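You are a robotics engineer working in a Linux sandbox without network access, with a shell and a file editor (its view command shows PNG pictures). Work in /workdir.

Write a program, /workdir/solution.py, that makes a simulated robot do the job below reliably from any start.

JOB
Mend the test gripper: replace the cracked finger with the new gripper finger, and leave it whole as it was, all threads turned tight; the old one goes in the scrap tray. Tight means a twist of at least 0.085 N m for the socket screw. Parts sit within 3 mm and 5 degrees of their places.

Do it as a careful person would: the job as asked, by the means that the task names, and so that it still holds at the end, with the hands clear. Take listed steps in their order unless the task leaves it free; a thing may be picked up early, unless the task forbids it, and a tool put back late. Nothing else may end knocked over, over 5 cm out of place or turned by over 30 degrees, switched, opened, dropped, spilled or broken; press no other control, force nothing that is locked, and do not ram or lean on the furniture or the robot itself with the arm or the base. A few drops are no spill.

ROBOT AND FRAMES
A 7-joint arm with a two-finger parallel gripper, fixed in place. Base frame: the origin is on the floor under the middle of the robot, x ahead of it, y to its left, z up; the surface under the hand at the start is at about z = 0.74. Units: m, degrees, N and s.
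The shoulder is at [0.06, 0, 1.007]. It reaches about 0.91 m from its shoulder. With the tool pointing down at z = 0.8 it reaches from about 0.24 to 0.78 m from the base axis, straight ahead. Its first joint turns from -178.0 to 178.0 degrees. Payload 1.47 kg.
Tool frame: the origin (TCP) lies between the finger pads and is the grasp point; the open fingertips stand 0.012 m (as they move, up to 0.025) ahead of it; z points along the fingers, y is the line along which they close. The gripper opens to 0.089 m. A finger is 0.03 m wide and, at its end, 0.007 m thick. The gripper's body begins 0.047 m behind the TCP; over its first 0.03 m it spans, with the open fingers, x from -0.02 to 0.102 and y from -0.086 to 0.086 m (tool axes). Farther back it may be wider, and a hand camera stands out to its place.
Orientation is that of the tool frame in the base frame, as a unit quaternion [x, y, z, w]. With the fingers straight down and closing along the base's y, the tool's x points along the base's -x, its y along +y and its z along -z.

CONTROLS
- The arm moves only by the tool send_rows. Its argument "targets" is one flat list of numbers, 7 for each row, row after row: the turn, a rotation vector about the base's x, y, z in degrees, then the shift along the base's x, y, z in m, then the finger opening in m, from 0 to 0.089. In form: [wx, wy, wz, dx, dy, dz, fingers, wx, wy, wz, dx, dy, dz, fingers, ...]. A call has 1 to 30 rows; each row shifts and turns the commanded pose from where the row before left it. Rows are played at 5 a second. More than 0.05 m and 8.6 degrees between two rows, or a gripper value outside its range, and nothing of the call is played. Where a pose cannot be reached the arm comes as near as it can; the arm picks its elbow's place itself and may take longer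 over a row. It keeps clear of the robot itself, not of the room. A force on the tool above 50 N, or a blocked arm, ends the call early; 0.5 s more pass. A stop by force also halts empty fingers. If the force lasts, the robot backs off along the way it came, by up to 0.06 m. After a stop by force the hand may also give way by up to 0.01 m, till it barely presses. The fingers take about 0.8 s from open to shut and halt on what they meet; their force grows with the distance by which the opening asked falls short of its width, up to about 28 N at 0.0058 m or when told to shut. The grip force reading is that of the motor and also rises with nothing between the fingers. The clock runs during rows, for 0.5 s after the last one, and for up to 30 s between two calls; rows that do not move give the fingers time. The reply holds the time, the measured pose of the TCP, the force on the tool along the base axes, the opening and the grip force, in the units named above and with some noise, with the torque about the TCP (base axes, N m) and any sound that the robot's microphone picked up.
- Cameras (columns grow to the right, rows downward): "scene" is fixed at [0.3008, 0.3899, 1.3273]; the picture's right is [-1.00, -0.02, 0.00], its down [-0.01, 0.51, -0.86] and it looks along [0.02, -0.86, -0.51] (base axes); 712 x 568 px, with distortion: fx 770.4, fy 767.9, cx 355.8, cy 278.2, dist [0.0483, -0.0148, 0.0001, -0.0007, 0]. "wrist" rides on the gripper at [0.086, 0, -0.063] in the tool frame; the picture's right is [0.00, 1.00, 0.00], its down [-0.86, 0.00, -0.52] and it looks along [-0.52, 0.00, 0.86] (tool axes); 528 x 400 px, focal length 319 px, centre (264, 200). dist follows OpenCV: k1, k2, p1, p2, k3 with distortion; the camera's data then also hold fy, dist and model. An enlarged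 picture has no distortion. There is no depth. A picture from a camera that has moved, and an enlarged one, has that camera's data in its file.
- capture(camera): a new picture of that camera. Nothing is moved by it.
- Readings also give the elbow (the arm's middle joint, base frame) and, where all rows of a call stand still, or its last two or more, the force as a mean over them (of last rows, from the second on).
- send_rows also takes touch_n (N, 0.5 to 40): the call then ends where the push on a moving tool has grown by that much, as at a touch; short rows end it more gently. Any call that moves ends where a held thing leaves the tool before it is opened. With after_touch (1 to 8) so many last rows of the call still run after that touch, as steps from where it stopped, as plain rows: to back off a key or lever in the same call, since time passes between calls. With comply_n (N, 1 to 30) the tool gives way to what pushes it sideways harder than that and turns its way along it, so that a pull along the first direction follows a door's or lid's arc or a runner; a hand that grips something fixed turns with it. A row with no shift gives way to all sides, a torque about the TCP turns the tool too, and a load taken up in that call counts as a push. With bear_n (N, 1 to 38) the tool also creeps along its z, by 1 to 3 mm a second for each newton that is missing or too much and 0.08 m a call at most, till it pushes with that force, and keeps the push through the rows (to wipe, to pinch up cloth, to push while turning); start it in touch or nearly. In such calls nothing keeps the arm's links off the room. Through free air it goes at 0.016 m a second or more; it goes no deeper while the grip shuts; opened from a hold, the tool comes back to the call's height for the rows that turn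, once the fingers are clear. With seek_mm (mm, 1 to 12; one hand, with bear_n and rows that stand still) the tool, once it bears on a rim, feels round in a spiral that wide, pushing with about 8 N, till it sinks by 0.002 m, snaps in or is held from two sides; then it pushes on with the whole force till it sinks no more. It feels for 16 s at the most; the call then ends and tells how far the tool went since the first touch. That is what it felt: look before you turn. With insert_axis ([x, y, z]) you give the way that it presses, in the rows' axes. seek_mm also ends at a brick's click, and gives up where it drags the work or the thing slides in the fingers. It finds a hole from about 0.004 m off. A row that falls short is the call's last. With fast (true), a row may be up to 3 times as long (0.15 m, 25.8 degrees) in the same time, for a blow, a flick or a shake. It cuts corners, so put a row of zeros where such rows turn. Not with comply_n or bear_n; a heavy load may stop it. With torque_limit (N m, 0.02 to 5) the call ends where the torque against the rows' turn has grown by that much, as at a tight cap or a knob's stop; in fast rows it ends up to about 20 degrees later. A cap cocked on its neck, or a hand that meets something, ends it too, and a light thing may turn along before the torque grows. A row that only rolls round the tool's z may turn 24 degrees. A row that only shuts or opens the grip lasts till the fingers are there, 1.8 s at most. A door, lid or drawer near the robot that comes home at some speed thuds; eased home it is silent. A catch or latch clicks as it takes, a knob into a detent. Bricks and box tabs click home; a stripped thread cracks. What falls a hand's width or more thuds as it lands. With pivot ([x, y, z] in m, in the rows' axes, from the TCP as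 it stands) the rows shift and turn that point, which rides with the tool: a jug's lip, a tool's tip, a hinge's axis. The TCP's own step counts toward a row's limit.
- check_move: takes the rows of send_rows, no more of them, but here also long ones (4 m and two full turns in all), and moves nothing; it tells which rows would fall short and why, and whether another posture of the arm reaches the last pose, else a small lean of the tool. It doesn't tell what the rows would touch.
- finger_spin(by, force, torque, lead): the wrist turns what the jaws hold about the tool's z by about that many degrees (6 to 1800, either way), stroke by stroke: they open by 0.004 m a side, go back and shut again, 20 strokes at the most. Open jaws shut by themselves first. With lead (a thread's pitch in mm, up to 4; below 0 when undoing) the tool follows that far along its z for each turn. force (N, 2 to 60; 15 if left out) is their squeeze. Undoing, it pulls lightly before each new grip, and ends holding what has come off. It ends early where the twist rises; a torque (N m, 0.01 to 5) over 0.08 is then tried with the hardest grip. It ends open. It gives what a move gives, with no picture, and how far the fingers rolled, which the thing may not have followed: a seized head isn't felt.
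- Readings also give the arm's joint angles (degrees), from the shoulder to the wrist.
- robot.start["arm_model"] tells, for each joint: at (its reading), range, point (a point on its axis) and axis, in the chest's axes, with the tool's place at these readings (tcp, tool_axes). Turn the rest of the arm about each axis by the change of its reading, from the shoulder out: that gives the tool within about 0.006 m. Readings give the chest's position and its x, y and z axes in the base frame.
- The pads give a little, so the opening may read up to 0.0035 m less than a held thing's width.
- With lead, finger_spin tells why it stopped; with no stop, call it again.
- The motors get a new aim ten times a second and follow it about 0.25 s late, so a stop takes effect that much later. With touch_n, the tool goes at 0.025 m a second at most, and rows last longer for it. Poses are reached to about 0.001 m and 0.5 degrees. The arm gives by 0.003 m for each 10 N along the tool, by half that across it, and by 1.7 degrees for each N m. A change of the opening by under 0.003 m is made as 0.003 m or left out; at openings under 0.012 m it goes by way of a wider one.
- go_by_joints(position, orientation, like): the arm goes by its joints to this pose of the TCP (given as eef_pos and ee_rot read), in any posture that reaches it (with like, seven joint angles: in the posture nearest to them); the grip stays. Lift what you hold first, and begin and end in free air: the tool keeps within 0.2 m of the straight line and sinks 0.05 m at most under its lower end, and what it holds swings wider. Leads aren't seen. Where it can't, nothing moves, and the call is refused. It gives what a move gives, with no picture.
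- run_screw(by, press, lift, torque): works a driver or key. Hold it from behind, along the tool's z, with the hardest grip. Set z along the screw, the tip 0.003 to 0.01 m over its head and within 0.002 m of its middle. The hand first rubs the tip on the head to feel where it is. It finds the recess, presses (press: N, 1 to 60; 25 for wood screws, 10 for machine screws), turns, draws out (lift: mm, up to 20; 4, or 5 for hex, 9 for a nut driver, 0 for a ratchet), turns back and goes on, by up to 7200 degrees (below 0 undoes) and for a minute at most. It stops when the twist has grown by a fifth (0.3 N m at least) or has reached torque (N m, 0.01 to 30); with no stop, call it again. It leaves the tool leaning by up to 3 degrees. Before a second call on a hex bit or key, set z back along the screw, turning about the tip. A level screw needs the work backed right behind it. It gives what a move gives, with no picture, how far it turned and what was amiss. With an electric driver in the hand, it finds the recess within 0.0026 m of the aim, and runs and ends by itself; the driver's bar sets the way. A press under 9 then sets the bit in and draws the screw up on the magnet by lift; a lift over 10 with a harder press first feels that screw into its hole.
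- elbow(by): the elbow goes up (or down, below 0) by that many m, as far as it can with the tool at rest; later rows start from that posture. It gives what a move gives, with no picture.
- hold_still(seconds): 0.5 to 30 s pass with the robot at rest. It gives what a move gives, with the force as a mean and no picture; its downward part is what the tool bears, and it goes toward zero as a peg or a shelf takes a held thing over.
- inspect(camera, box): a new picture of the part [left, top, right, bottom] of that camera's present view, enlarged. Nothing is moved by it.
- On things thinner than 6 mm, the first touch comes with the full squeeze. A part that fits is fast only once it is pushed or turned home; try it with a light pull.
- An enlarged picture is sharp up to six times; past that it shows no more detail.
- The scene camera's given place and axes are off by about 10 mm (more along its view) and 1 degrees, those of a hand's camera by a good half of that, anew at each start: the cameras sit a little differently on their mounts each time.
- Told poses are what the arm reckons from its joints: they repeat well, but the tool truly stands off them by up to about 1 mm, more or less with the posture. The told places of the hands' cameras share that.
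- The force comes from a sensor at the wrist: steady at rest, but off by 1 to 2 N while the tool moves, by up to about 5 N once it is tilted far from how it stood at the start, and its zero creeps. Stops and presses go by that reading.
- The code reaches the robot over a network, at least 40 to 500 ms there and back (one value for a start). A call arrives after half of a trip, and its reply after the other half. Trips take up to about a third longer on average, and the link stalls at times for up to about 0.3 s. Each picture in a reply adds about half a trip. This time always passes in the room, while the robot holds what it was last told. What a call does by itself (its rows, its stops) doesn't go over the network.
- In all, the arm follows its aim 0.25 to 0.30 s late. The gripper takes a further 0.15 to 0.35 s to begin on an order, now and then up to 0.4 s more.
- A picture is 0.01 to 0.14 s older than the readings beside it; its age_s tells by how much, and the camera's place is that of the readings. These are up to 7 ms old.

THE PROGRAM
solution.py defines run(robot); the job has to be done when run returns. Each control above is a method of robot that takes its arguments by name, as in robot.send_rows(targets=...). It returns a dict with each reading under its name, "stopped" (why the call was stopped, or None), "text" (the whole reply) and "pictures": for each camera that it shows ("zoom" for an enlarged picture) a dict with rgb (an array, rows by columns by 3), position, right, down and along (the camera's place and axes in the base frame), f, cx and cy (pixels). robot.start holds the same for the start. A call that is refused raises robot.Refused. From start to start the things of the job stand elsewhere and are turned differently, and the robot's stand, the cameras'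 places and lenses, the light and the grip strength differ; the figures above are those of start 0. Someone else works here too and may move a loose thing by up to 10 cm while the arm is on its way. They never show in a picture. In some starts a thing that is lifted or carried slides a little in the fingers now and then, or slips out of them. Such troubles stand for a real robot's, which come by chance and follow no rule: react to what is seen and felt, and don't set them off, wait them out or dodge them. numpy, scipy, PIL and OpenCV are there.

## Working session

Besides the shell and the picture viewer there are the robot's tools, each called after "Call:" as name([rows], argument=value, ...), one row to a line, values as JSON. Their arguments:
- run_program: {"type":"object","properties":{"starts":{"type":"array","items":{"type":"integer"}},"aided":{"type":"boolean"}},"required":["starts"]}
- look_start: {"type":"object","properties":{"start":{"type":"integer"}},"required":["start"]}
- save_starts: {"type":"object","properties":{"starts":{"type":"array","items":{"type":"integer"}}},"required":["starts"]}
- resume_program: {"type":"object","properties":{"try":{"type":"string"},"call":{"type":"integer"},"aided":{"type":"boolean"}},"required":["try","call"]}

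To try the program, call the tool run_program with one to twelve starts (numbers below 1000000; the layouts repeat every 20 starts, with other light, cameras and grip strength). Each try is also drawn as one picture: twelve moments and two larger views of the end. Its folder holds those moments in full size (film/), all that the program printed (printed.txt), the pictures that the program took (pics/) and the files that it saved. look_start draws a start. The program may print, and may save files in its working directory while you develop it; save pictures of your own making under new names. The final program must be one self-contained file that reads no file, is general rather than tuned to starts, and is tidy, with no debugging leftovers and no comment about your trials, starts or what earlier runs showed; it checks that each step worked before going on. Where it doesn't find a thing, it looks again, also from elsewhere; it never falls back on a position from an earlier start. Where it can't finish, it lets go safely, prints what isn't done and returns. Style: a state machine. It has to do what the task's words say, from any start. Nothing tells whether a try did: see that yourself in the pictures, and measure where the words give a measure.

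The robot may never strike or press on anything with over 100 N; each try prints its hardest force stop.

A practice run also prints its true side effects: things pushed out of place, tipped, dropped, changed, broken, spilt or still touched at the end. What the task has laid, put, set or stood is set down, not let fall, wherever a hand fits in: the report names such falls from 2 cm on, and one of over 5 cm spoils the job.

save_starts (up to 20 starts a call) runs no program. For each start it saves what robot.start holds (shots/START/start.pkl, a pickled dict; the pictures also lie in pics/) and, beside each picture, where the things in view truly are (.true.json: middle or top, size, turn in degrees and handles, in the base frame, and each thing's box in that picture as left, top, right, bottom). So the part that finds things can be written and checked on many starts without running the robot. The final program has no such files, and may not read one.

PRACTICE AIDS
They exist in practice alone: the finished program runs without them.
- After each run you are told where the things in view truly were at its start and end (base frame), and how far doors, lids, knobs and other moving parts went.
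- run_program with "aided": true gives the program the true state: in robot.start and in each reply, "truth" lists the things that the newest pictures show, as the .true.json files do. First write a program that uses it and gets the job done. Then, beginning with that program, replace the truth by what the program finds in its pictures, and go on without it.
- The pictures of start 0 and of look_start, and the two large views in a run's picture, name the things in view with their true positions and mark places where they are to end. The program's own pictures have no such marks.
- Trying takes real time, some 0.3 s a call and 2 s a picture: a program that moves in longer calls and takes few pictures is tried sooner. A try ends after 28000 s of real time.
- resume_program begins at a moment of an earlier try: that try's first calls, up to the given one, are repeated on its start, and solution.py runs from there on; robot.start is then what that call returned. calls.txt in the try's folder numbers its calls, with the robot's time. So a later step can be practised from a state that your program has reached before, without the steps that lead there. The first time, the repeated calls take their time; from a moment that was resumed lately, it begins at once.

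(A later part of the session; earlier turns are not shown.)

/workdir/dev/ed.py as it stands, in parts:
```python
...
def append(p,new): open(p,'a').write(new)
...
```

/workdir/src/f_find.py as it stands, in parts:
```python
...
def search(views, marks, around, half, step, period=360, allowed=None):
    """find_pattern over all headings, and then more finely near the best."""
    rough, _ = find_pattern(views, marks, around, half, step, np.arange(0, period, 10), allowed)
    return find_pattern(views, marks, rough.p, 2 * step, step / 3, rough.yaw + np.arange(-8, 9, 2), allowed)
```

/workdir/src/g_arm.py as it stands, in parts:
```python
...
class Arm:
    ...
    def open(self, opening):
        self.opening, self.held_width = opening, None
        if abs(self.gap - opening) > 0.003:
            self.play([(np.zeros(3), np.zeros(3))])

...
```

```bash
cd /workdir; cat src/h_place.py
```

```text
# ---------------------------------------------------------------- the things on the bench

# Spots round a hole at which a tip feels for it, the nearest first.
HOPS = [np.zeros(3)] + [radius * turn(UP, angle)[0] for radius, start in ((0.0016, 0), (0.0028, 30), (0.0034, 0))
                        for angle in start + np.array([0, 180, 60, 240, 120, 300])]


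class Thing:
    """A thing with its looks, its pose as last known, and a word for where it is."""

    def __init__(self, name, place, shape, marks=None, fall=None, bulk=None):
        self.name, self.place, self.shape, self.marks, self.fall = name, place, shape, marks, fall
        self.bulk = bulk        # the room that it takes up, if that is less than its shape shows
        self.pose = None
        self.fell_at = None     # where to start searching for it, if that pose no longer holds
        self.tried = []         # where it has been searched for since it was last held
        self.fumbles = 0

    def lose(self, fell_at=None):
        self.place, self.fell_at = "unknown", fell_at

    @property
    def corners(self):
        return np.concatenate([part.corners for part in self.shape])

    def solids(self, pose):
        return [Part(None, pose(part.corners)) for part in self.bulk or self.shape if part.walls is not None]

    def lying(self, point, yaw, roll):
        """Its pose when it lies rolled about its x axis, with its middle over a point and its foot level with that."""
        R = turn(UP, yaw) @ turn([1, 0, 0], roll)
        middle = R @ (self.corners.min(0) + self.corners.max(0)) / 2
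        return Pose(point - [*middle[:2], (self.corners @ R[2]).min()], R)


def cloud(boxes):
    """Points all over the faces of the box that bounds each set of corners."""
    points = []
    for low, high in ((corners.min(0), corners.max(0)) for corners in boxes):
        grid = box(*(np.linspace(a, b, int((b - a) / 0.005) + 2) for a, b in zip(low, high)))
        points.append(grid[np.any((grid == low) | (grid == high), axis=1)])
    return np.concatenate(points)


def along_sight(eye, pose, z):
    """A pose moved along the line on which it is seen, to where it has a given z."""
    return Pose(eye + (pose.p - eye) * (z - eye[2]) / (pose.p - eye)[2], pose.R)


class Skyline:
    """How high things reach over each square millimetre of the bench, with some room round them."""

    def __init__(self, things, room=ROOM):
        self.middle, heights = things[0].pose.p[:2], np.full((1000, 1000), BENCH, np.float32)
        solids = [thing.pose(part.corners) for thing in things for part in thing.bulk or thing.shape]
        for corners in sorted(solids, key=lambda corners: corners[:, 2].max()):
            cv2.fillConvexPoly(heights, cv2.convexHull(self.cells(corners)), float(corners[:, 2].max()))
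        self.heights = cv2.dilate(heights, cv2.getStructuringElement(cv2.MORPH_ELLIPSE, (2 * round(room * 1000) + 1,) * 2))

    def cells(self, points):
        return np.int32((points[:, :2] - self.middle) * 1000 + 500.5)

    def headroom(self, points):
        columns, rows = np.clip(self.cells(points), 0, 999).T
        return float(np.min(points[:, 2] - self.heights[rows, columns]))


class Workplace:
    """What is known of the bench, with the moves and looks that all steps share."""

    def __init__(self, robot):
        self.robot = robot
        self.arm = Arm(robot)
        self.eye = Eye(robot, self.arm)
        self.gripper = Thing("the test gripper", "bench", gripper_shape(), GRIPPER_MARKS)
        self.leaflet = Thing("the leaflet", "bench", leaflet_shape(0.16))
        self.tray = Thing("the scrap tray", "bench", tray_shape(), TRAY_MARKS, bulk=tray_bulk())
        self.block = Thing("the key's block", "bench", block_shape(), BLOCK_MARKS)
        self.key = Thing("the hex key", "block", key_shape(), fall=KEY_FALL)
        self.old = Thing("the cracked finger", "channel", finger_shape(None), fall=FINGER_FALL)
        self.new = Thing("the new finger", "bench", finger_shape("blue"), FINGER_MARKS, FINGER_FALL)
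        self.screws = {x: Thing(f"the {side} screw", "seated", screw_shape(), fall=SCREW_FALL)
                       for x, side in zip(HOLES, ("front", "rear"))}
        self.things = [self.gripper, self.leaflet, self.tray, self.block, self.key, self.old, self.new,
                       *self.screws.values()]
        self.held = None        # the thing in the hand
        self.hold = None        # its pose in the tool frame
        self.earlier = [None, None]

    @property
    def frame(self):
        return self.gripper.pose

    @property
    def seat(self):
        """A finger's pose in the channel."""
        return self.frame.shifted(CHANNEL * UP)

    def others(self, *but):
        return [thing for thing in self.things if thing.pose is not None and thing not in (self.held, *but)]

    def screws_that_are(self, *places):
        return [x for x, screw in self.screws.items() if screw.place in places]

    # ---- moving

    def past_wall(self, pose, points):
        """How far the wrist, or some points of the tool frame, would come too near the wall."""
        wrist = self.frame.local(pose(0, 0, -WRIST_BACK))[1] - WRIST_RADIUS
        return max(0.0, WALL - min(wrist, self.frame.local(pose(points))[:, 1].min()))

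    def fitting(self, opening, *but, room=ROOM):
        """A test of whether the arm reaches some poses with the hand clear of all things but some."""
        def clear(pose):
            return skyline.headroom(pose(hand)) > -0.002 and not self.past_wall(pose, hand)

        skyline, hand = Skyline(self.others(*but), room), cloud(hand_shape(opening))
        return lambda *poses: all(map(clear, poses)) and self.arm.reaches(*poses)

    def access(self, thing):
        """A sieve for grips (pose, width) on a thing: it yields those that the hand gets to, with the play it has."""
        fitting = cache(lambda opening, room: self.fitting(opening, thing, room=room))
        return lambda grips: ((pose, width, play) for play, room in ((PLAY, ROOM), (SNUG, ROOM / 2)) for pose, width in grips
                              if fitting(width + play, room)(pose, pose.shifted(0.04 * UP)))

    def route(self, goal):
        """Poses that lead to a goal: straight, or by way of an upright tool if the wrist cannot follow that."""
        start = self.arm.aim
        poses = self.arm.path(start, goal, 0.02)
        if max(start.R[2, 2], goal.R[2, 2]) > -0.97 and not self.arm.reaches(*poses[1:-1:2]):
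            ways = [start, *(Pose(pose.p, tool_down(pose.yaw)) for pose in (start, goal)), goal]
            poses = [pose for a, b in zip(ways, ways[1:]) for pose in self.arm.path(a, b, 0.02)]
        return poses

    def travel(self, goal):
        """Goes to a pose in free air, lifting the hand and what it holds over whatever is in between."""
        skyline, points = Skyline(self.others()), cloud(hand_shape(self.arm.gap))
        if self.held:
            points = np.r_[points, self.hold(cloud([part.corners for part in self.held.shape]))]
        poses = [pose.shifted(self.past_wall(pose, points) * self.frame.R[:, 1]) for pose in self.route(goal)]
        lifts = np.array([max(0.0, HOVER - 0.001 - skyline.headroom(pose(points))) for pose in poses])
        heights = np.array([pose.p[2] for pose in poses]) + lifts
        heights = np.maximum.reduce([heights, np.r_[heights[1:], 0] * (np.r_[lifts[1:], 0] > 0),
                                     np.r_[0, heights[:-1]] * (np.r_[0, lifts[:-1]] > 0)])
        heights = np.minimum(np.maximum.accumulate(heights), np.maximum.accumulate(heights[::-1])[::-1])
        self.arm.move(*(Pose([*pose.p[:2], z], pose.R) for pose, z in zip(poses, heights)), goal)
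        if not self.held:
            self.arm.raise_elbow()

    def spread(self, opening):
        """Sets the empty hand's opening, first rising if there is no room for that."""
        lack = HOVER - Skyline(self.others()).headroom(self.arm.pose(cloud(hand_shape(opening))))
        if lack > 0.003:
            self.arm.shift(lack * UP)
        self.arm.open(opening)

    def tool_for(self, pose):
        """Where the tool has to be for the held thing to take a pose."""
        return pose * self.hold.inverse()

    def held_pose(self):
        return self.arm.pose * self.hold

    def grasp(self, thing, width):
        """Shuts the hand on a thing; the pads bring it to their middle and square it up."""
        opening = self.arm.opening
        if not self.arm.grip(width):
            thing.lose()
            self.arm.open(opening)
            raise Trouble(f"the fingers did not get hold of {thing.name}")
        hold, middle = self.arm.pose.inverse() * thing.pose, thing.corners[:, 2].max() / 2 * UP
        across = max(np.r_[hold.R.T, -hold.R.T], key=lambda axis: axis[1])
        squared = Rotation.from_rotvec(np.cross(across, [0, 1, 0])).as_matrix() @ hold.R
        self.hold = Pose(hold(middle) * [1, 0, 1] - squared @ middle, squared)
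        self.held, thing.place, thing.fumbles, thing.tried = thing, "hand", 0, []

    def take(self, thing, grip, width, play=PLAY):
        """Comes down on a thing by feel and grasps it."""
        thing.fumbles += 1
        self.spread(width + play)
        self.travel(grip.shifted(0.04 * UP))
        self.arm.settle(grip.shifted(0.02 * UP))
        if self.arm.move(grip, step=0.004, touch=4) and self.arm.pose.p[2] > grip.p[2] + 0.005:
            thing.lose()
            self.arm.shift(0.02 * UP)
            raise Trouble(f"the fingers met something on their way to {thing.name}")
        self.grasp(thing, width)

    def lift(self, height, stuck="unknown"):
        """Lifts the held thing by feel. If it does not come, it is left, and its place is named so."""
        thing = self.held
        if self.arm.shift(height * UP, step=0.005, touch=9):
            self.release(thing.pose)
            thing.place = stuck
            raise Trouble(f"{thing.name} is stuck")

    def let_go(self, pose, opening):
        """Opens the hand on the held thing, which should then have some pose."""
        thing, self.held = self.held, None
        thing.pose = pose
        thing.lose()
        self.arm.open(opening)

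    def release(self, pose):
        self.let_go(pose, self.arm.gap + SNUG)
        self.arm.shift(-0.05 * self.arm.pose.R[:, 2])

    def lay(self, pose, rest=None):
        """Lowers the held thing by feel towards a pose, and lets go."""
        self.travel(self.tool_for(pose.shifted(0.02 * UP)))
        self.arm.shift(-0.035 * UP, step=0.003, touch=3)
        self.release(rest or pose)

    def settle(self, pose):
        self.arm.settle(self.tool_for(pose), self.hold.p)

    def probe(self, pose, under):
        """Lowers the held thing towards a pose and up to `under` below it; gives the height at which it touched."""
        way = pose.p - self.held_pose().p
        self.arm.probe(way * [1, 1, 0], under - way[2])
        return self.held_pose().p[2] - BACK_OFF - pose.p[2]

    def sink(self, mouth, depth, hops):
        """Lowers the held thing's tip into a hole, feeling round if it lands beside it; tells whether it went in."""
        self.settle(mouth.shifted(HOVER * UP))
        along, landed = turn(UP, self.arm.pose.yaw), 0.0
        for hop in HOPS[:hops]:
            level = self.probe(mouth.shifted(along @ hop), depth + 0.002)
            if level < max(-0.0025, landed - 0.006):
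                return True
            landed = level
        return False

    def free_spots(self, thing, good=lambda rest: True):
        """Some free places nearby where a thing would lie `good`, each as (point, heading, roll)."""
        def free(rest):
            ground = rest(body) * [1, 1, 0] + (BENCH + 0.001) * UP
            on_bench = np.all(self.frame.local(ground)[:, :2] > (BENCH_EDGE, WALL))
            return on_bench and skyline.headroom(ground) > 0 and good(rest)

        skyline, fall = Skyline(self.others(thing)), thing.fall
        body = cloud([np.r_[thing.corners - fall.margin, thing.corners + fall.margin]])
        near = self.arm.pose.p if thing.place in ("hand", "slipped") else thing.pose.p
        points = [self.frame(x, y, 0) for x in np.arange(-0.17, 0.05, 0.03) for y in np.arange(-0.23, 0.2, 0.03)]
        spots = product(sorted(points, key=lambda point: np.linalg.norm(point - near)),
                        self.frame.yaw + np.arange(-180, 180, 30), {rest for _, rest in fall.layings})
        return list(islice((spot for spot in spots if free(thing.lying(*spot))), 100))

    def laying(self, thing, hold, width, spots):
        """A thing's poses when let go and at rest, on the first of some spots where a hold allows that, or None."""
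        fits, hand = self.fitting(width + SNUG, thing), np.concatenate(hand_shape(width))
        for roll, rest_roll in thing.fall.layings:
            if (thing.lying(0.004 * UP, 0, roll) * hold.inverse())(hand)[:, 2].min() > 0:
                for point, yaw, _ in (spot for spot in spots if spot[2] == rest_roll):
                    pose = thing.lying(point, yaw, roll)
                    if fits(*(pose.shifted(z * UP) * hold.inverse() for z in (0.004, 0.04))):
                        return pose, thing.lying(point, yaw, rest_roll)
        return None

    # ---- looking

    def look(self, at=None, width=None):
        """A view in which the held thing counts as part of the hand."""
        view = self.eye.look(at, width)
        if self.held:
            view.screens += self.held.solids(self.held_pose())
        return view

    def overview(self):
        """Two views of the whole work area."""
        if not self.held:
            self.spread(OPEN)
        views = []
        for side, earlier in zip((0.03, -0.14), self.earlier):
            self.travel(Pose(self.frame(-0.05, side, 0.31), tool_down(self.frame.yaw, 28)))
            views.append(self.look())
            views[-1].earlier = earlier
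        return views

    def glance(self):
        """Looks over the bench, to find again what has been moved and to tell later what has changed."""
        self.earlier = [None, None]
        self.earlier = views = self.overview()
        for thing in (self.tray, self.block, self.new):
            if thing.place == "bench" and self.fit_flat(views, thing.shape, thing.pose, 0.003)[1] < 0.55:
                self.find(thing, views)

    def beside(self, points):
        """Which points lie off the test gripper's plate."""
        return np.any(np.abs(self.frame.local(points)[..., :2] - [0.014, 0.034]) > [0.12, 0.08], axis=-1)

    def find(self, thing, views):
        """Searches views for a thing that stands on the bench."""
        with_key = thing is self.block and self.key.place == "block"
        rough, score = search(views, thing.marks + STOWED_KEY_MARKS * with_key, self.frame.p, 0.32, 0.0025, 360, self.beside)
        if score < 0.5:
            raise Trouble(f"{thing.name} is not to be seen")
        ways = [rough, Pose.flat(rough.p, rough.yaw + 180)] if thing is self.block and not with_key else [rough]
        thing.pose, _ = max((self.fit_flat(views, thing.shape, way, 0.005) for way in ways), key=lambda fit: fit[1])
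        if with_key:
            self.key.pose = self.key_at_rest()
            self.leaflet.shape = leaflet_shape(max(0.16, self.frame.local(thing.pose.p)[0] + 0.06))

    def key_at_rest(self):
        yaw = self.frame.yaw + wrap(self.block.pose.yaw + 90 - self.frame.yaw, 180)
        return Pose.flat(self.block.pose(KEY_HOLE, 0, KEY_REST), yaw)

    @staticmethod
    def fit_flat(views, shape, guess, reach):
        return fit_shape(views, shape, lambda x: guess.nudged([0, 0, x[0], x[1], x[2], 0]), 3, reach)

    def confirm(self, thing, middle, width, measure=True):
        """Looks at a thing from close by. If it is not where it was, it is searched for and the step starts anew."""
        pose, share = self.fit_flat([self.look(thing.pose(middle), width)], thing.shape, thing.pose, 0.004)
        if share < (0.55 if measure else 0.3):
            self.find(thing, self.overview())
            raise Trouble(f"{thing.name} was not where it had been")
        if measure:
            thing.pose = pose

    def view_from(self, side, point, width):
        """A close view of a point, from the left (+1) or the right (-1)."""
        angles = ((60, 0), (40, 0), (70, 20), (40, 20), (20, 0), (20, 30), (10, 45), (-10, 0))
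        stances = (holding(point, (0.01, 0, distance), self.arm.bearing(point) + side * yaw, pitch)
                   for distance in (0.13, 0.19) for yaw, pitch in angles)
        self.travel(sure(first(stances, self.fitting(OPEN))))
        return self.look(point, width)

    def borne(self, thing, margin):
        """A test of whether a thing could rest in a pose, neither floating nor sunk into the bench."""
        skyline, body = Skyline(self.others(thing)), cloud([part.corners for part in thing.shape])
        return lambda pose: skyline.headroom(pose(body)) < margin and pose(thing.corners)[:, 2].min() > BENCH - margin

    def spot(self, thing):
        """Searches the bench for a fallen thing, first near where it was lost; gives poses that it may have there."""
        def allowed(points):
            apart = [np.linalg.norm(points[..., :2] - point[:2], axis=-1) > 0.012 for point in barred]
            in_tray = np.all(np.abs(self.tray.pose.local(points)[..., :2]) < (0.085, 0.06), axis=-1)
            return np.all(apart + [~in_tray | (thing is not self.key)], axis=0)

        views, fall, borne = self.overview(), thing.fall, self.borne(thing, 0.016)
        misleading = {self.key: self.tray.solids(self.tray.pose), self.old: self.old.solids(self.seat)}
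        for view in views:
            view.screens += misleading.get(thing, [])
        if thing.marks and not thing.tried:
            upright, score = search(views, thing.marks, self.frame.p, 0.32, 0.0025, 360, self.beside)
            if score > 0.6:
                return [upright]
        barred = thing.tried + [self.frame(x, 0, 0) for x in HOLES if fall is SCREW_FALL]
        barred += [self.new.pose(x, 0, 0) for x in self.screws_that_are("new finger")]
        turns = [turn(UP, yaw) @ turn([0, 1, 0], tilt) @ turn([1, 0, 0], roll)
                 for yaw, tilt, roll in product(fall.yaws, fall.tilts, fall.rolls)]
        for radius in (0.09, 0.3):
            finds = [(*search(views, ringed(fall.colour, fall.half, 0.007, z), thing.fell_at, radius, 0.0025, 180, allowed), z)
                     for z in np.arange(0.006, 0.13 if thing is self.key else 0.065, 0.008)]
            for patch, score, z in sorted(finds, key=lambda find: find[2] - find[1]):
                poses = list(filter(borne, (patch * Pose(z * UP - R @ fall.middle, R) for R in turns)))
                if score > 0.55 and poses:
                    return poses
        thing.fell_at, thing.tried = None, []
        raise Trouble(f"{thing.name} is not to be seen")

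    def locate(self, thing):
        """Measures a thing in whatever pose: where it should be, or else wherever it shows on the bench."""
        fall, fallen = thing.fall, thing.fell_at is not None
        starts = self.spot(thing) if fallen else [thing.pose]
        point = starts[0](fall.middle)
        thing.tried += [point] * fallen
        self.spread(OPEN)
        views = [self.view_from(side, point, fall.span) for side in sorted((1, -1), key=lambda side: side * self.arm.wrist)]
        for view, other in product(views, self.others(thing)):
            view.screens += other.solids(other.pose)
        parts = [Part(part.look or "steel", part.corners) for part in thing.shape]
        pose, share = fit_freely(views, parts, starts, 6 if fallen or fall is not SCREW_FALL else 0, self.borne(thing, 0.006))
        if share < 0.6:
            thing.lose(thing.fell_at if fallen else point)
            raise Trouble(f"{thing.name} is not where it seemed to be")
        thing.pose = pose

    # ---- measuring the key, and what the hand holds

    def fit_held(self, views, starts, stiffness, reach):
        """Fits the held thing from some holds on. It can slide along the pads: x and z, weighed by their stiffness."""
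        prior = np.array([0.5, 0.02, 0.5, stiffness[0], 0.5, stiffness[1]])
        places = [lambda x, start=start: self.arm.pose.nudged(x) * start for start in starts]
        pose, share = fit_best(views, self.held.shape, places, 6, reach, lambda x: prior * x)
        if share < 0.4:
            raise Trouble(f"{self.held.name} cannot be made out in the hand")
        return self.arm.pose.inverse() * pose

    def slid(self, slides):
        """The hold after each of some slides (x, z, turn)."""
        return [Pose([x, 0, z], turn([0, 1, 0], angle)) * self.hold for x, z, angle in slides]

    def see_held_key(self):
        """Measures the held key against a plain background: first its handle, then the end of its dark shaft."""
        view, hold = self.eye.look(), self.hold
        down = -self.arm.pose.R[2]
        edge = hold(0, 0, KEY_LENGTH - 0.0078) + 0.0268 * hold.R[:, 0] * np.sign(hold.R[0, 0])
        slides = np.arange(-0.015, 0.035, 0.0001)
        slide = slides[run_end(cue(view.sample(self.arm.pose(edge + slides[None, :, None] * down)), "red")[0] - 0.5)]
        hold = hold.shifted(slide * down * (abs(slide) > 0.002))
        handle = Pose(hold(0, 0, KEY_LENGTH), np.eye(3))
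        holds = [handle * Pose(np.zeros(3), turn([0, 1, 0], a)) * handle.inverse() * hold for a in np.arange(-20, 20, 0.1)]
        tips = np.array([hold.p for hold in holds]) + np.array([[[0, y, 0]] for y in (0, -0.006, 0.006)])
        dark = cue(view.sample(self.arm.pose(tips)), "dark")
        shaft = np.clip(dark[0] - dark[1:].max(0), 0, 0.4)
        hold = holds[40 + np.correlate(shaft, np.repeat([1, -1], 40)).argmax()]
        self.hold = self.fit_held([view, self.eye.look(self.arm.pose(hold.p), 0.05)], [hold], (2, 2), 0.002)

    def see_standing_key(self, tip, sunk):
        """Measures how the key stands whose tip is sunk into something at a known point."""
        def fit(leans):
            places = [lambda x, lean=lean: upright.nudged([*(x[:2] + lean), x[2], 0, 0, x[3]]) for lean in leans]
            return fit_best(views, shape, places, 4, 0.004, lambda x: 2 * x[3:])

        views, upright = [self.eye.look()], Pose.flat(tip, self.key.pose.yaw)
        shape = self.key.shape + [Part(None, prism(0.006, (-0.002, sunk + 0.004), 8))]
        pose, share = fit([(0, 0)])
        if share < 0.7:
            pose, share = fit(product(np.linspace(-0.3, 0.3, 11), repeat=2))
        if share < 0.55:
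            self.key.lose(tip)
            raise Trouble("the key does not stand where it was left")
        self.key.pose = Pose(tip, pose.R)
        return self.key.pose

    def gauge_key(self, yaw):
        """Finds the held key's tip by a look, and by a touch on the finger between the screws."""
        skyline, disc = Skyline(self.others()), prism(0.012, [0.001], 8)
        grounds = [self.frame(x, y, 0) for y in (-0.068, -0.09) for x in (0, 0.025, -0.025, 0.05, -0.05, 0.075)]
        ground = first(grounds, lambda point: skyline.headroom(point + disc) > 0)
        sight = self.tool_for(Pose.flat(np.zeros(3), yaw))(self.eye.mount.p)
        self.travel(self.tool_for(Pose.flat((grounds[0] if ground is None else ground) + sight * 0.068 / sight[2], yaw)))
        self.see_held_key()
        spot = Pose.flat(self.frame(0, 0, CHANNEL + TANG), yaw)
        self.travel(self.tool_for(spot.shifted((HEAD + FREE + HOVER) * UP)))
        self.arm.shift(-(HEAD + FREE + 2 * HOVER) * UP, step=0.003, touch=3)
        tip = self.held_pose()
        slide = tip.p[2] - spot.p[2]
        tip = tip.shifted(-slide * UP) if slide > 0.0025 else along_sight(self.eye.pose.p, tip, spot.p[2])
        self.hold = self.arm.pose.inverse() * tip
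```

```bash
cd /workdir; cat dev/tail.py; ls runs | tail -3; ls runs/021* | head -20; cat dev/ed.py
```

```text
# ================================================================ dev only
import json, pickle, traceback
DEV = dict(n=0, tag='', T={}, looks=[], fits=[], t=0.0)
NOTE = open('notes.txt', 'w')
def note(*a):
    NOTE.write(f"[{DEV['n']} t{DEV['t']:.0f}] " + ' '.join(str(x) for x in a) + '\n'); NOTE.flush()
def mm(v): return np.round(np.asarray(v) * 1000, 1).tolist()
class Logged:
    def __init__(s, robot):
        s._r = robot; s.start = robot.start; s.Refused = robot.Refused; s.f = open('log.jsonl', 'w')
    def __getattr__(s, name):
        fn = getattr(s._r, name)
        def call(**k):
            r = fn(**k); DEV['n'] += 1; DEV['t'] = r.get('t', DEV['t']); T = {}
            for t in r.get('truth', []) or []: T.setdefault(t['name'], []).append(t)
            DEV['T'].update(T); DEV['last'] = r
            d = {a: b for a, b in r.items() if a != 'pictures'}
            s.f.write(json.dumps({'n': DEV['n'], 'tag': DEV['tag'], 'call': name, 'args': k, 'reply': d}, default=lambda x: np.asarray(x).tolist()) + '\n'); s.f.flush()
            for l in r.get('text', '').split('\n'):
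                if 'heard' in l: note('  ', l[:80])
            return r
        return call
_look = Eye.look
def look(self, at=None, width=None):
    v = _look(self, at, width); v.n = DEV['n']; p = list(DEV['last']['pictures'].values())[0]
    DEV['looks'].append(dict(n=v.n, tag=DEV['tag'], cam={k: x for k, x in p.items() if k != 'rgb'}, cal=self.error.copy(), tool=(self.arm.pose.p, self.arm.pose.R), gap=self.arm.gap, truth=DEV['last'].get('truth'),
                             hold=(JOB.held.name, JOB.hold.p, JOB.hold.R) if JOB.held else None, frame=(JOB.frame.p, JOB.frame.R) if JOB.frame else None))
    return v
Eye.look = look
_fit = fit_shape
def fit_shape(views, parts, *a):
    pose, share = _fit(views, parts, *a)
    if not DEV.get('quiet'): keep(views, parts, pose, share)
    return pose, share
def keep(views, parts, pose, share):
    DEV['fits'].append(dict(n=DEV['n'], tag=DEV['tag'], share=share, pose=(pose.p, pose.R), px=[(v.n, np.concatenate([v.project(pose(p[v.shows(pose(p))])) for _, p, _ in outline(v, pose, parts)] + [np.zeros((0, 2))]).astype(np.float16)) for v in views]))
    DEV['share'] = share
_best = fit_best
def fit_best(views, parts, *a):
    DEV['quiet'] = True; pose, share = _best(views, parts, *a); DEV['quiet'] = False
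    keep(views, parts, pose, share); return pose, share
_free = fit_freely
def fit_freely(views, parts, *a):
    DEV['quiet'] = True; pose, share = _free(views, parts, *a); DEV['quiet'] = False
    keep(views, parts, pose, share); return pose, share
_search = search
def search(views, marks, *a, **k):
    pose, score = _search(views, marks, *a, **k); DEV['score'] = score
    if DEV['tag'] != 'check_thing' and len(views) > 1 or marks is GRIPPER_MARKS: note('  search', marks[0][0], round(score, 2))
    return pose, score
_mount = fit_mount
def fit_mount(*a):
    r = _mount(*a); note('  cal', mm(r[0]), 'worst', mm(r[2]), 'z', mm(r[1].p[2])); return r
def spy(cls, name, after=None):
    fn = getattr(cls, name)
    def call(self, *a, **k):
        r = fn(self, *a, **k)
        try: note('  ', name, after(self, r, *a) if after else '')
        except Exception as e: note('  ', name, 'spy failed', repr(e))
        return r
    setattr(cls, name, call)
def state(name):
    fn = getattr(Job, name)
    def call(self):
        DEV['tag'] = name
        if name != 'plan': note(name.upper())
        try: return fn(self)
        except Exception as e: note('!!', type(e).__name__, e, f"q{DEV.get('share', 0):.2f} s{DEV.get('score', 0):.2f}"); raise
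    call.__name__ = name; setattr(Job, name, call)
lean = lambda R: np.round(np.degrees(R[:2, 2]), 1).tolist()
def true_hold(job):
    n = {'the hex key': 'hex key', 'the new finger': 'gripper finger', 'the cracked finger': 'cracked finger'}.get(job.held.name, 'socket screw')
    if n not in DEV['T']: return ''
    c = min((np.array(t['centre']) for t in DEV['T'][n]), key=lambda c: np.linalg.norm(c - job.arm.pose.p))
    return f'true centre {mm(job.arm.pose.local(c))}'
def true_of(job, thing):
    n = {'the hex key': 'hex key', 'the new finger': 'gripper finger', 'the cracked finger': 'cracked finger'}.get(thing.name, 'socket screw')
    mid = thing.pose((thing.corners.min(0) + thing.corners.max(0)) / 2)
    if n not in DEV['T']: return f'mid {mm(job.frame.local(mid))}'
    t = min(DEV['T'][n], key=lambda t: np.linalg.norm(t['centre'] - mid))
    return f"mid {mm(job.frame.local(mid))} true {mm(job.frame.local(t['centre']))} tilt {t.get('tilt')}"
spy(Workplace, 'fit_held', lambda s, r, *a: f"{mm(r.p)} was {mm(s.hold.p)} lean {lean(r.R)} q{DEV['share']:.2f} {true_hold(s)}")
spy(Driver, 'aim', lambda s, r, *a: f"{mm(s.work.frame.local(s.top))} q{DEV['share']:.2f}")
spy(Workplace, 'probe', lambda s, r, *a: mm(r))
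spy(Workplace, 'gauge_key', lambda s, r, *a: mm(s.hold.p))
spy(Workplace, 'take', lambda s, r, t, *a: f"{t.name} hold {mm(s.hold.p)} {lean(s.hold.R)} pitch {np.degrees(np.arccos(min(1, -s.arm.pose.R[2, 2]))):.0f} {true_hold(s)}")
spy(Workplace, 'spot', lambda s, r, t: f"{t.name} {mm(s.frame.local(r[0](t.fall.middle)))} y{wrap(r[0].yaw - s.frame.yaw):.0f} n{len(r)}")
spy(Workplace, 'locate', lambda s, r, t: f"{t.name} {true_of(s, t)} up {np.round(t.pose.R[2], 2).tolist()} y{wrap(t.pose.yaw - s.frame.yaw):.1f} q{DEV['share']:.2f}")
spy(Workplace, 'lay', lambda s, r, p, *a: f"{mm(s.frame.local(p.p))} y{wrap(p.yaw - s.frame.yaw):.0f}")
for n in ('key_place', 'old_place', 'new_place', 'screw_place'): spy(Job, n, lambda s, r, *a: r)
spy(Workplace, 'confirm', lambda s, r, t, *a: f"{t.name} {mm(s.frame.local(t.pose.p))} y{wrap(t.pose.yaw - s.frame.yaw):.1f} q{DEV['share']:.2f}")
spy(Workplace, 'find', lambda s, r, t, *a: f"{t.name} {mm(s.frame.local(t.pose.p))} y{wrap(t.pose.yaw - s.frame.yaw):.1f} q{[round(f['share'], 2) for f in DEV['fits'][-2:]]}")
spy(Job, 'measure_screws', lambda s, r: f"{[mm(s.frame.local(s.screws[x].pose.p) - [x, 0, 0.023]) for x in r]}  yaw {s.frame.yaw:.2f}")
spy(Workplace, 'see_standing_key', lambda s, r, *a: f"lean {lean(r.R)} s{DEV['score']:.2f} q{DEV['share']:.2f} true tilt {DEV['T'].get('hex key', [{}])[0].get('tilt')}")
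spy(Driver, 'swing', lambda s, r, *a: f"{a[0]:.0f} stiff {r} tip {mm((s.work.held_pose().p - s.top) @ s.work.frame.R)} F{s.arm.force.tolist()}")
spy(Driver, 'stroke', lambda s, r, *a: f"stiff {r} turned {s.turned:.0f} tip {mm(s.work.held_pose().p - s.socket())} F{s.arm.force.tolist()} T{s.arm.torque[2]}")
spy(Driver, 'do_up', lambda s, r: f"T{s.arm.torque[2]}")
for name in 'find_gripper calibrate survey plan take_key undo tighten unwind stow_key take_screw insert_screw take_old scrap_old turn_new take_new fit_new check_thing fetch_stray fetch_new empty_hand finish clear_hand'.split(): state(name)
def run(robot):
    global JOB
    JOB = Job(Logged(robot))
    try: JOB.run()
    except Exception: print(traceback.format_exc()[-330:])
    finally: pickle.dump({k: DEV[k] for k in ('looks', 'fits')}, open('meta.pkl', 'wb')); print('t', DEV['t'], 'calls', DEV['n'])
021_start5
021_start55
021_start9
runs/021_start15:
calls.txt
film
film.png
log.jsonl
meta.pkl
notes.txt
pics
printed.txt
solution.py

runs/021_start17:
calls.txt
film
film.png
log.jsonl
meta.pkl
notes.txt
pics
printed.txt
def sub(p,a,b,n=1):
    s=open(p).read(); assert s.count(a)>=1,(p,a); s=s.replace(a,b) if n==0 else s.replace(a,b,n); open(p,'w').write(s)
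def between(p,a,b,new):
    s=open(p).read(); i=s.index(a); j=s.index(b,i) if b else len(s); open(p,'w').write(s[:i]+new+s[j:])
def append(p,new): open(p,'a').write(new)
A,B,D,E,F,G,H,I,J=('/workdir/src/'+x+'.py' for x in('a_head','b_base','d_fit','e_shapes','f_find','g_arm','h_place','i_key','j_job'))
```

```bash
cd /workdir; grep -h -B1 "new_place channel" runs/0{17,18,19,20,21}*/notes.txt | grep locate | sed 's/.*new finger//' | awk '{print}' | cut -c1-120 | sort -t'[' -k4 | head -70
```

```text
 mid [-37.7, 2.3, 37.5] true [-37.9, 3.3, 38.0] tilt 0 up [-0.0, -0.0, 1.0] y0.3 q0.91
 mid [-37.2, 2.5, 37.4] true [-37.2, 3.5, 38.0] tilt 0 up [-0.0, 0.0, 1.0] y-0.2 q0.94
 mid [-37.9, 2.2, 37.7] true [-37.6, 1.5, 38.0] tilt 0 up [-0.0, 0.0, 1.0] y0.0 q0.90
 mid [-37.0, 2.4, 37.6] true [-37.3, 1.9, 38.0] tilt 0 up [-0.0, 0.0, 1.0] y0.1 q0.94
 mid [-37.0, 2.6, 38.0] true [-36.1, 2.5, 38.0] tilt 0 up [-0.0, 0.0, 1.0] y0.1 q0.95
 mid [-37.1, 2.3, 37.9] true [-36.6, 1.8, 38.0] tilt 0 up [-0.0, 0.0, 1.0] y0.4 q0.92
 mid [-37.6, 2.4, 37.3] true [-38.9, 2.6, 38.0] tilt 0 up [-0.0, 0.0, 1.0] y0.6 q0.95
 mid [-37.4, 2.6, 38.5] true [-37.3, 3.3, 38.0] tilt 0 up [-0.0, 0.01, 1.0] y-0.3 q0.90
 mid [-37.1, 2.4, 37.7] true [-36.6, 2.2, 38.0] tilt 0 up [-0.0, 0.01, 1.0] y0.0 q0.89
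 mid [-37.1, 2.5, 37.2] true [-36.8, 2.2, 38.0] tilt 0 up [-0.0, 0.01, 1.0] y0.1 q0.93
 mid [-37.2, 2.5, 37.8] true [-36.8, 2.4, 38.0] tilt 0 up [-0.0, 0.01, 1.0] y0.1 q0.94
 mid [-36.9, 2.2, 37.6] true [-35.9, 2.6, 38.0] tilt 0 up [-0.0, 0.01, 1.0] y0.1 q0.96
 mid [-37.4, 2.2, 37.8] true [-37.4, 2.9, 38.0] tilt 0 up [-0.0, 0.01, 1.0] y0.2 q0.92
 mid [-37.0, 1.9, 37.2] true [-37.4, 2.5, 38.0] tilt 0 up [-0.0, 0.01, 1.0] y0.2 q0.94
 mid [-37.2, 2.0, 37.7] true [-37.5, 2.5, 38.0] tilt 0 up [-0.0, 0.01, 1.0] y0.3 q0.92
 mid [-37.1, 1.9, 37.2] true [-37.2, 3.5, 38.0] tilt 0 up [-0.0, 0.01, 1.0] y0.3 q0.96
 mid [-37.0, 2.0, 37.7] true [-36.6, 2.0, 38.0] tilt 0 up [-0.0, 0.01, 1.0] y0.4 q0.89
 mid [-37.7, 2.1, 37.9] true [-37.4, 2.3, 38.0] tilt 0 up [-0.0, 0.01, 1.0] y0.4 q0.92
 mid [-37.5, 2.4, 37.9] true [-36.8, 3.1, 38.0] tilt 0 up [-0.0, 0.01, 1.0] y0.4 q0.93
 mid [-36.9, 2.3, 38.0] true [-36.0, 2.8, 38.0] tilt 0 up [-0.0, 0.01, 1.0] y0.4 q0.97
 mid [-37.6, 2.5, 36.8] true [-39.0, 2.4, 38.0] tilt 0 up [-0.0, 0.01, 1.0] y0.5 q0.94
 mid [-37.2, 2.7, 37.6] true [-37.5, 2.1, 38.0] tilt 0 up [-0.0, 0.02, 1.0] y0.0 q0.97
 mid [-37.3, 2.6, 37.6] true [-37.2, 2.9, 38.0] tilt 0 up [-0.0, 0.02, 1.0] y0.0 q0.97
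 mid [-37.4, 2.4, 37.8] true [-37.3, 2.2, 38.0] tilt 0 up [-0.0, 0.02, 1.0] y0.1 q0.97
 mid [-37.5, 2.6, 37.3] true [-37.3, 2.0, 38.0] tilt 0 up [-0.01, -0.0, 1.0] y-0.4 q0.97
 mid [-37.6, 2.1, 37.5] true [-37.1, 2.5, 38.0] tilt 0 up [-0.01, -0.0, 1.0] y0.1 q0.92
 mid [-37.0, 2.3, 37.5] true [-37.1, 3.3, 38.0] tilt 0 up [0.0, 0.0, 1.0] y-0.2 q0.95
 mid [-37.1, 2.0, 38.0] true [-37.6, 1.8, 38.0] tilt 0 up [0.0, 0.0, 1.0] y0.1 q0.92
 mid [-37.0, 2.2, 37.2] true [-36.8, 1.4, 38.0] tilt 0 up [0.0, 0.0, 1.0] y0.1 q0.96
 mid [-36.8, 2.5, 37.8] true [-37.1, 3.5, 38.0] tilt 0 up [0.0, 0.0, 1.0] y0.1 q0.97
 mid [-36.9, 1.9, 37.8] true [-37.6, 2.0, 38.0] tilt 0 up [0.0, 0.0, 1.0] y0.2 q0.95
 mid [-36.7, 2.7, 38.0] true [-37.8, 2.9, 38.0] tilt 0 up [0.0, 0.0, 1.0] y0.2 q0.99
 mid [-37.1, 2.4, 37.9] true [-36.5, 3.1, 38.0] tilt 0 up [0.0, 0.0, 1.0] y0.3 q0.93
 mid [-37.5, 2.2, 38.0] true [-36.8, 2.9, 38.0] tilt 0 up [0.0, 0.01, 1.0] y-0.0 q0.89
 mid [-37.1, 2.7, 37.5] true [-37.1, 1.8, 38.0] tilt 0 up [0.0, 0.01, 1.0] y-0.1 q0.97
 mid [-37.1, 2.1, 37.3] true [-36.7, 2.8, 38.0] tilt 0 up [0.0, 0.01, 1.0] y0.1 q0.90
 mid [-37.0, 2.6, 37.9] true [-36.1, 2.9, 38.0] tilt 0 up [0.0, 0.01, 1.0] y0.1 q0.95
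 mid [-37.1, 2.2, 37.9] true [-36.5, 2.9, 38.0] tilt 0 up [0.0, 0.01, 1.0] y0.4 q0.92
 mid [-37.6, 2.3, 37.1] true [-39.0, 2.4, 38.0] tilt 0 up [0.0, 0.01, 1.0] y0.4 q0.95
 mid [-37.4, 1.9, 37.7] true [-37.4, 2.2, 38.0] tilt 0 up [0.0, 0.01, 1.0] y0.5 q0.91
 mid [-37.4, 2.6, 37.6] true [-38.9, 2.5, 38.0] tilt 0 up [0.0, 0.01, 1.0] y0.5 q0.95
 mid [-37.2, 2.0, 37.3] true [-37.4, 2.7, 38.0] tilt 0 up [0.0, 0.01, 1.0] y0.7 q0.91
 mid [-37.2, 2.6, 37.4] true [-37.3, 2.6, 38.0] tilt 0 up [0.0, 0.02, 1.0] y0.1 q0.96
 mid [-37.0, 2.1, 38.4] true [-35.7, 2.3, 38.0] tilt 0 up [0.0, 0.02, 1.0] y0.2 q0.94
 mid [-37.0, 2.2, 38.0] true [-37.4, 2.0, 38.0] tilt 0 up [0.0, 0.02, 1.0] y0.4 q0.98
 mid [-37.0, 1.8, 37.6] true [-37.6, 1.1, 38.0] tilt 0 up [0.01, 0.0, 1.0] y0.0 q0.95
 mid [-37.5, 2.2, 38.3] true [-36.7, 2.7, 38.0] tilt 0 up [0.01, 0.0, 1.0] y0.3 q0.91
 mid [-37.1, 2.4, 38.5] true [-36.6, 3.0, 38.0] tilt 0 up [0.01, 0.0, 1.0] y0.4 q0.87
 mid [-37.0, 2.5, 38.5] true [-36.6, 3.1, 38.0] tilt 0 up [0.01, 0.0, 1.0] y0.5 q0.95
 mid [-37.0, 1.9, 37.8] true [-37.6, 2.1, 38.0] tilt 0 up [0.01, 0.01, 1.0] y0.4 q0.91
 mid [-37.0, 2.6, 37.8] true [-37.1, 2.9, 38.0] tilt 0 up [0.01, 0.01, 1.0] y0.4 q0.94
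 mid [-37.4, 2.5, 38.4] true [-37.3, 1.6, 38.0] tilt 0 up [0.01, 0.01, 1.0] y0.6 q0.94
 mid [-37.3, 2.0, 37.8] true [-37.0, 2.3, 38.0] tilt 0 up [0.01, 0.01, 1.0] y0.7 q0.97
 mid [-36.3, 2.6, 39.1] true [-36.6, 3.3, 39.0] tilt 2 up [0.03, 0.0, 1.0] y0.3 q0.90
```

```bash
cd /workdir; for s in 9 19; do echo "== $s"; grep -n -B8 -A14 '!!' runs/021_start$s/notes.txt | cut -c1-170 | head -60; done; echo == 2; tail -22 runs/021_start2/notes.txt | cut -c1-170
```

```text
== 9
28-[76 t140]    stroke stiff False turned 939 tip [-0.4, 0.3, -0.1] F[-0.3, -0.4, 4.5] T-0.01
29-[80 t148]    see_standing_key lean [0.1, -0.4] s0.97 q0.71 true tilt 0
30-[84 t159]    stroke stiff False turned 1304 tip [-0.1, -0.2, 0.1] F[0.5, -0.4, 2.6] T-0.01
31-[88 t166]    see_standing_key lean [-0.1, -0.5] s0.97 q0.66 true tilt 0
32-[92 t177]    stroke stiff False turned 1669 tip [-0.1, -0.1, -0.2] F[0.3, -0.3, 2.5] T0.0
33-[96 t184]    see_standing_key lean [4.3, 0.3] s0.97 q0.86 true tilt 4
34-[101 t193]    stroke stiff False turned 1689 tip [0.0, 0.1, -0.3] F[0.4, 0.1, 2.2] T0.0
35-[104 t198]    heard: thud
36:[105 t198] !! Trouble the key does not stand where it was left q0.47 s0.97
37-[105 t198] CHECK_THING
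38-[109 t210]    spot the hex key [-70.6, 137.7, 14.0] y5 n93
39-[113 t229]    locate the hex key mid [-78.1, 172.4, 38.8] true [-78.1, 173.0, 39.0] tilt 130 up [0.01, 0.76, -0.65] y12.0 q0.93
40-[113 t229]    key_place astray
41-[113 t229] FETCH_STRAY
42-[121 t265]    take the hex key hold [-38.6, -0.0, -12.4] [43.7, 0.0] pitch 0 true centre [-0.2, -0.1, 20.4]
43-[126 t274]    lay [-140.0, 236.2, 48.8] y-180
44-[126 t274] CHECK_THING
45-[131 t283]    locate the hex key mid [-139.5, 204.6, 7.8] true [-139.4, 205.2, 8.0] tilt 90 up [-0.01, -1.0, -0.0] y179.7 q0.92
46-[131 t283]    key_place astray
47-[131 t283] FETCH_STRAY
48-[139 t300]    take the hex key hold [28.0, -0.0, 58.0] [-40.3, 0.0] pitch 45 true centre [-7.3, 0.3, 22.0]
49-[140 t301] STOW_KEY
50-[144 t312]    probe -9.2
== 19
105-[305 t506]    confirm the key's block [125.0, -121.4, 0.0] y-73.9 q0.90
106-[306 t506]    see_standing_key lean [-2.7, 2.1] s0.93 q0.74 true tilt 4
107-[311 t513]    take the hex key hold [-0.2, -0.0, 92.2] [0.2, 0.0] pitch 4 true centre [-0.3, 0.6, 41.1]
108-[312 t514] TIGHTEN
109-[315 t518]    fit_held [-0.2, 0.7, 92.3] was [-0.2, -0.0, 92.2] lean [0.2, -0.1] q0.92 true centre [0.3, 0.4, 41.1]
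110-[317 t523]    gauge_key [-0.1, 0.7, 92.2]
111-[319 t524]    aim [-13.3, -0.2, 48.7] q0.88
112-[325 t532]    swing -75 stiff False tip [0.6, -0.6, 2.6] F[0.9, -0.3, 3.3]
113:[326 t532] !! Trouble the key did not go into the front screw q0.88 s0.93
114-[326 t532] TIGHTEN
115-[329 t536]    fit_held [0.0, 0.4, 99.2] was [-0.1, 0.7, 92.2] lean [0.1, -0.1] q0.99 true centre [-0.1, 0.3, 47.7]
116-[331 t540]    gauge_key [0.2, 0.5, 98.8]
117-[333 t541]    aim [-13.5, 0.0, 48.7] q0.86
118-[338 t548]    swing -75 stiff False tip [1.1, -0.6, -4.0] F[-0.4, 1.0, 3.0]
119-[339 t550]    swing -40 stiff False tip [1.1, -1.3, -4.1] F[0.5, 0.1, 3.4]
120-[340 t555]    swing -182 stiff False tip [-0.5, -0.8, -4.7] F[-2.3, 0.7, 4.4]
121-[344 t560]    see_standing_key lean [-0.1, 0.1] s0.93 q0.95 true tilt 0
122-[347 t566]    stroke stiff False turned 501 tip [0.8, -0.4, -0.1] F[-0.2, 0.2, 2.3] T0.02
123-[351 t572]    see_standing_key lean [0.2, -0.1] s0.93 q0.98 true tilt 0
124-[354 t580]    stroke stiff False turned 862 tip [0.1, -0.3, -0.1] F[0.2, 0.2, 3.3] T0.01
125-[358 t586]    see_standing_key lean [0.2, -0.0] s0.93 q0.99 true tilt 0
126-[361 t593]    stroke stiff False turned 1225 tip [0.4, -0.4, 0.1] F[0.0, 0.0, 2.5] T0.0
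127-[365 t599]    see_standing_key lean [-0.2, -0.1] s0.93 q0.99 true tilt 0
== 2
[523 t968] !! Trouble the key did not go into the rear screw q0.96 s0.87
[523 t968] TIGHTEN
[526 t971]    fit_held [-0.8, -0.4, 116.1] was [-0.6, -0.2, 115.9] lean [-0.1, -0.1] q0.95 true centre [-0.5, 0.7, 64.8]
[528 t976]    gauge_key [-0.8, -0.4, 116.0]
[530 t978]    aim [12.0, 0.7, 48.6] q0.99
[534 t985]    swing -75 stiff False tip [0.3, -0.6, -4.0] F[0.1, -0.8, 4.0]
[535 t987]    swing -40 stiff False tip [0.6, -0.1, -6.4] F[-0.7, -0.6, 4.3]
[536 t988] !! Trouble the key did not go into the rear screw q0.99 s0.87
[536 t988] TIGHTEN
[539 t993]    fit_held [-1.7, -0.3, 118.4] was [-0.8, -0.4, 116.0] lean [0.1, -0.1] q0.95 true centre [-0.2, 0.0, 64.3]
[541 t998]    gauge_key [-0.4, -0.4, 115.6]
[543 t1000]    aim [12.1, 0.6, 48.6] q0.94
[546 t1006]    swing -75 stiff False tip [0.1, -0.1, -5.8] F[1.1, 0.1, 3.2]
[547 t1007] !! Trouble the key did not go into the rear screw q0.94 s0.87
[547 t1007] TIGHTEN
[550 t1011]    fit_held [-0.6, -0.3, 115.8] was [-0.4, -0.4, 115.6] lean [-0.0, -0.1] q0.96 true centre [0.5, 0.3, 65.1]
[552 t1016]    gauge_key [-0.5, -0.3, 115.6]
[554 t1018]    aim [12.2, 0.6, 48.6] q0.91
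[557 t1024]    swing -75 stiff False tip [0.4, -0.2, -6.0] F[0.8, 0.0, 3.4]
[558 t1025] !! Trouble the key did not go into the rear screw q0.91 s0.87
[558 t1025] CLEAR_HAND
[562 t1036]    lay [-170.0, -36.2, 2.3] y-180
```

```bash
cd /workdir; cat > dev/lean.py <<'EOF'
import glob,re,collections
rows=[]
for f in sorted(glob.glob('runs/0[12][0-9]_*/notes.txt')):
    if int(f[5:8])<15: continue
    st=None;turned=0
    for l in open(f):
        m=re.match(r'\[\d+ t\d+\] ([A-Z_]+)$',l.strip())
        if m: st=m.group(1);turned=0
        m=re.search(r'stroke stiff \w+ turned (\d+)',l)
        if m: turned=int(m.group(1))
        m=re.search(r'see_standing_key lean \[(.*), (.*)\].*true tilt (\w+)',l)
        if m and st in('UNDO','TIGHTEN'): rows.append((st,turned,(float(m.group(1))**2+float(m.group(2))**2)**.5,f))
        if 'does not stand' in l and st in('UNDO','TIGHTEN'): rows.append((st,turned,90,f))
for st in('UNDO','TIGHTEN'):
    b=collections.defaultdict(list)
    for s,t,a,f in rows:
        if s==st:b[t//50*50].append(a)
    print(st)
    for k in sorted(b):
        if (st=='UNDO' and k>=1300) or (st=='TIGHTEN' and k<500) or max(b[k])>2: print(' ',k,len(b[k]),[round(x,1) for x in sorted(b[k])[-4:]])
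EOF
python3 dev/lean.py
```

```text
UNDO
  0 152 [13.4, 14.0, 14.8, 16.6]
  50 1 [90]
  1000 48 [0.8, 0.9, 1.0, 6.9]
  1300 52 [1.3, 1.3, 1.4, 1.6]
  1350 62 [0.8, 1.0, 1.0, 1.1]
  1400 17 [0.6, 0.6, 0.8, 0.9]
  1450 12 [0.5, 0.6, 0.7, 0.9]
  1500 44 [0.9, 1.0, 1.0, 1.2]
  1550 38 [0.8, 0.9, 1.0, 1.3]
  1600 16 [0.7, 0.7, 0.7, 0.9]
  1650 21 [0.8, 3.4, 4.3, 90]
  1700 16 [0.5, 0.6, 3.4, 3.6]
  1750 4 [0.2, 0.5, 3.7, 4.2]
  1850 2 [0.1, 0.6]
  1900 5 [0.6, 0.6, 2.6, 90]
  1950 1 [0.7]
  2000 8 [1.2, 14.9, 15.7, 90]
  2050 2 [0.0, 1.0]
TIGHTEN
  0 115 [17.0, 17.2, 17.2, 18.0]
  200 20 [0.8, 1.0, 1.3, 5.4]
  250 21 [0.7, 0.9, 1.1, 1.5]
  350 2 [0.1, 0.4]
  450 8 [0.2, 0.4, 0.4, 0.8]
  500 53 [0.7, 0.9, 0.9, 17.1]
```

```bash
cd /workdir; cat >> dev/lean.py <<'EOF'
print()
for s,t,a,f in rows:
    if a>2 and int(f[5:8])>=17: print(s,t,round(a,1),f[5:-10])
EOF
python3 dev/lean.py | sed -n '/^$/,$p'
```

```text
TIGHTEN 0 4.7 017_start19
UNDO 0 2.9 017_start2
TIGHTEN 0 3.8 017_start2
TIGHTEN 0 18.0 017_start26
UNDO 0 3.4 017_start4
UNDO 1670 3.4 017_start9
UNDO 0 2.0 017_start9
TIGHTEN 0 2.3 018_start17
UNDO 55 90 018_start19
TIGHTEN 0 17.0 018_start26
TIGHTEN 0 14.8 018_start4
UNDO 0 2.5 018_start41
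TIGHTEN 0 17.2 018_start41
TIGHTEN 0 15.6 018_start43
TIGHTEN 0 16.0 018_start9
TIGHTEN 0 15.5 019_start52
UNDO 0 14.0 019_start54
UNDO 0 3.2 019_start59
UNDO 0 14.8 019_start64
UNDO 0 2.2 020_start15
TIGHTEN 0 17.2 020_start26
UNDO 0 13.4 020_start4
TIGHTEN 0 15.8 020_start41
TIGHTEN 509 17.1 020_start41
UNDO 0 3.1 020_start46
UNDO 0 2.1 021_start15
UNDO 0 2.2 021_start19
TIGHTEN 0 4.8 021_start19
UNDO 0 2.9 021_start2
TIGHTEN 0 16.1 021_start26
UNDO 0 2.4 021_start46
UNDO 0 4.1 021_start47
UNDO 1669 4.3 021_start9
UNDO 1689 90 021_start9
```

```bash
cd /workdir; for f in 021_start26 020_start41 020_start4; do echo == $f; grep -n -B7 -A4 -E 'see_standing_key lean \[(-?1[0-9]\.|.*, -?1[0-9]\.)' runs/$f/notes.txt | cut -c1-150; done
```

```text
== 021_start26
136-[385 t683] TIGHTEN
137-[388 t690]    fit_held [-1.6, 0.5, 95.1] was [-0.6, -0.0, 92.5] lean [-0.3, -0.0] q0.90 true centre [0.3, 0.4, 41.5]
138-[390 t695]    gauge_key [0.1, 0.6, 92.3]
139-[392 t696]    aim [12.2, 0.4, 47.7] q0.87
140-[395 t702]    swing -75 stiff False tip [0.7, -0.2, -3.0] F[0.4, -0.9, 3.2]
141-[396 t704]    swing -40 stiff False tip [0.9, -0.4, -3.1] F[0.6, -0.9, 2.7]
142-[397 t709]    swing -182 stiff False tip [-0.4, -1.2, -3.5] F[-0.9, -2.3, 3.5]
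143:[401 t715]    see_standing_key lean [1.8, 16.0] s0.89 q1.00 true tilt 17
144-[406 t726]    stroke stiff False turned 506 tip [0.0, -1.9, -1.1] F[-0.4, -3.0, 3.8] T0.01
145-[410 t733]    see_standing_key lean [-0.0, -0.4] s0.89 q0.82 true tilt 0
146-[413 t741]    stroke stiff False turned 866 tip [0.6, -0.3, 0.5] F[1.4, -0.8, 2.8] T0.04
147-[417 t747]    see_standing_key lean [-0.5, -0.5] s0.89 q0.88 true tilt 0
== 020_start41
109-[302 t494]    fit_held [-17.8, 0.3, 93.1] was [-15.3, -0.0, 91.4] lean [10.8, 0.0] q0.99 true centre [-6.5, -0.4, 40.8]
110-[304 t499]    gauge_key [-16.6, 0.3, 91.1]
111-[306 t500]    aim [-12.8, 0.2, 48.2] q0.94
112-[309 t505]    swing -75 stiff False tip [0.5, -1.2, -0.1] F[-0.9, -1.7, 3.6]
113-[314 t514]    swing -75 stiff False tip [-0.3, -2.0, -3.8] F[0.0, -0.5, 2.6]
114-[315 t516]    swing -40 stiff False tip [-1.0, -1.4, -3.9] F[-0.2, -2.8, 4.3]
115-[316 t522]    swing -185 stiff False tip [0.8, 0.1, -4.4] F[-1.4, 0.4, 3.5]
116:[320 t528]    see_standing_key lean [-4.8, 15.1] s0.97 q1.00 true tilt 17
117-[325 t539]    stroke stiff False turned 509 tip [-1.0, -9.5, -0.8] F[-2.7, 2.7, 3.4] T-0.01
118:[329 t546]    see_standing_key lean [-2.7, -16.9] s0.97 q0.98 true tilt 18
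119-[334 t558]    stroke stiff False turned 870 tip [0.2, -1.0, -0.4] F[-1.4, -1.5, 2.2] T-0.03
120-[338 t565]    see_standing_key lean [0.1, -0.4] s0.97 q0.93 true tilt 0
121-[341 t572]    stroke stiff False turned 1229 tip [0.6, -0.0, -0.2] F[-1.0, -1.6, 3.1] T-0.02
122-[345 t579]    see_standing_key lean [-0.1, -0.0] s0.97 q0.94 true tilt 0
== 020_start4
15-[34 t58]    see_standing_key lean [-1.3, 1.3] s0.96 q0.97 true tilt 2
16-[39 t66]    take the hex key hold [-15.8, -0.0, 91.5] [9.8, 0.0] pitch 12 true centre [-7.5, -1.3, 41.1]
17-[40 t68] UNDO
18-[43 t70]    fit_held [-13.1, -0.1, 92.1] was [-15.8, -0.0, 91.5] lean [8.2, -0.0] q0.90 true centre [-7.0, -0.7, 43.2]
19-[45 t75]    gauge_key [-14.3, -0.1, 93.8]
20-[47 t77]    aim [-12.9, -0.1, 44.0] q0.99
21-[50 t82]    swing -75 stiff True tip [0.1, -0.8, -3.9] F[0.3, -0.8, 0.1]
22:[53 t85]    see_standing_key lean [12.3, -5.4] s0.96 q0.93 true tilt 14
23-[58 t96]    stroke stiff False turned 192 tip [-0.6, -0.2, -0.0] F[-1.1, 0.7, 2.4] T-0.01
24-[62 t102]    see_standing_key lean [-0.7, 0.9] s0.96 q0.84 true tilt 0
25-[65 t110]    stroke stiff False turned 561 tip [-0.5, -0.1, 0.2] F[0.0, 0.6, 2.5] T0.0
26-[69 t116]    see_standing_key lean [-0.4, 0.6] s0.96 q0.65 true tilt 0
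```

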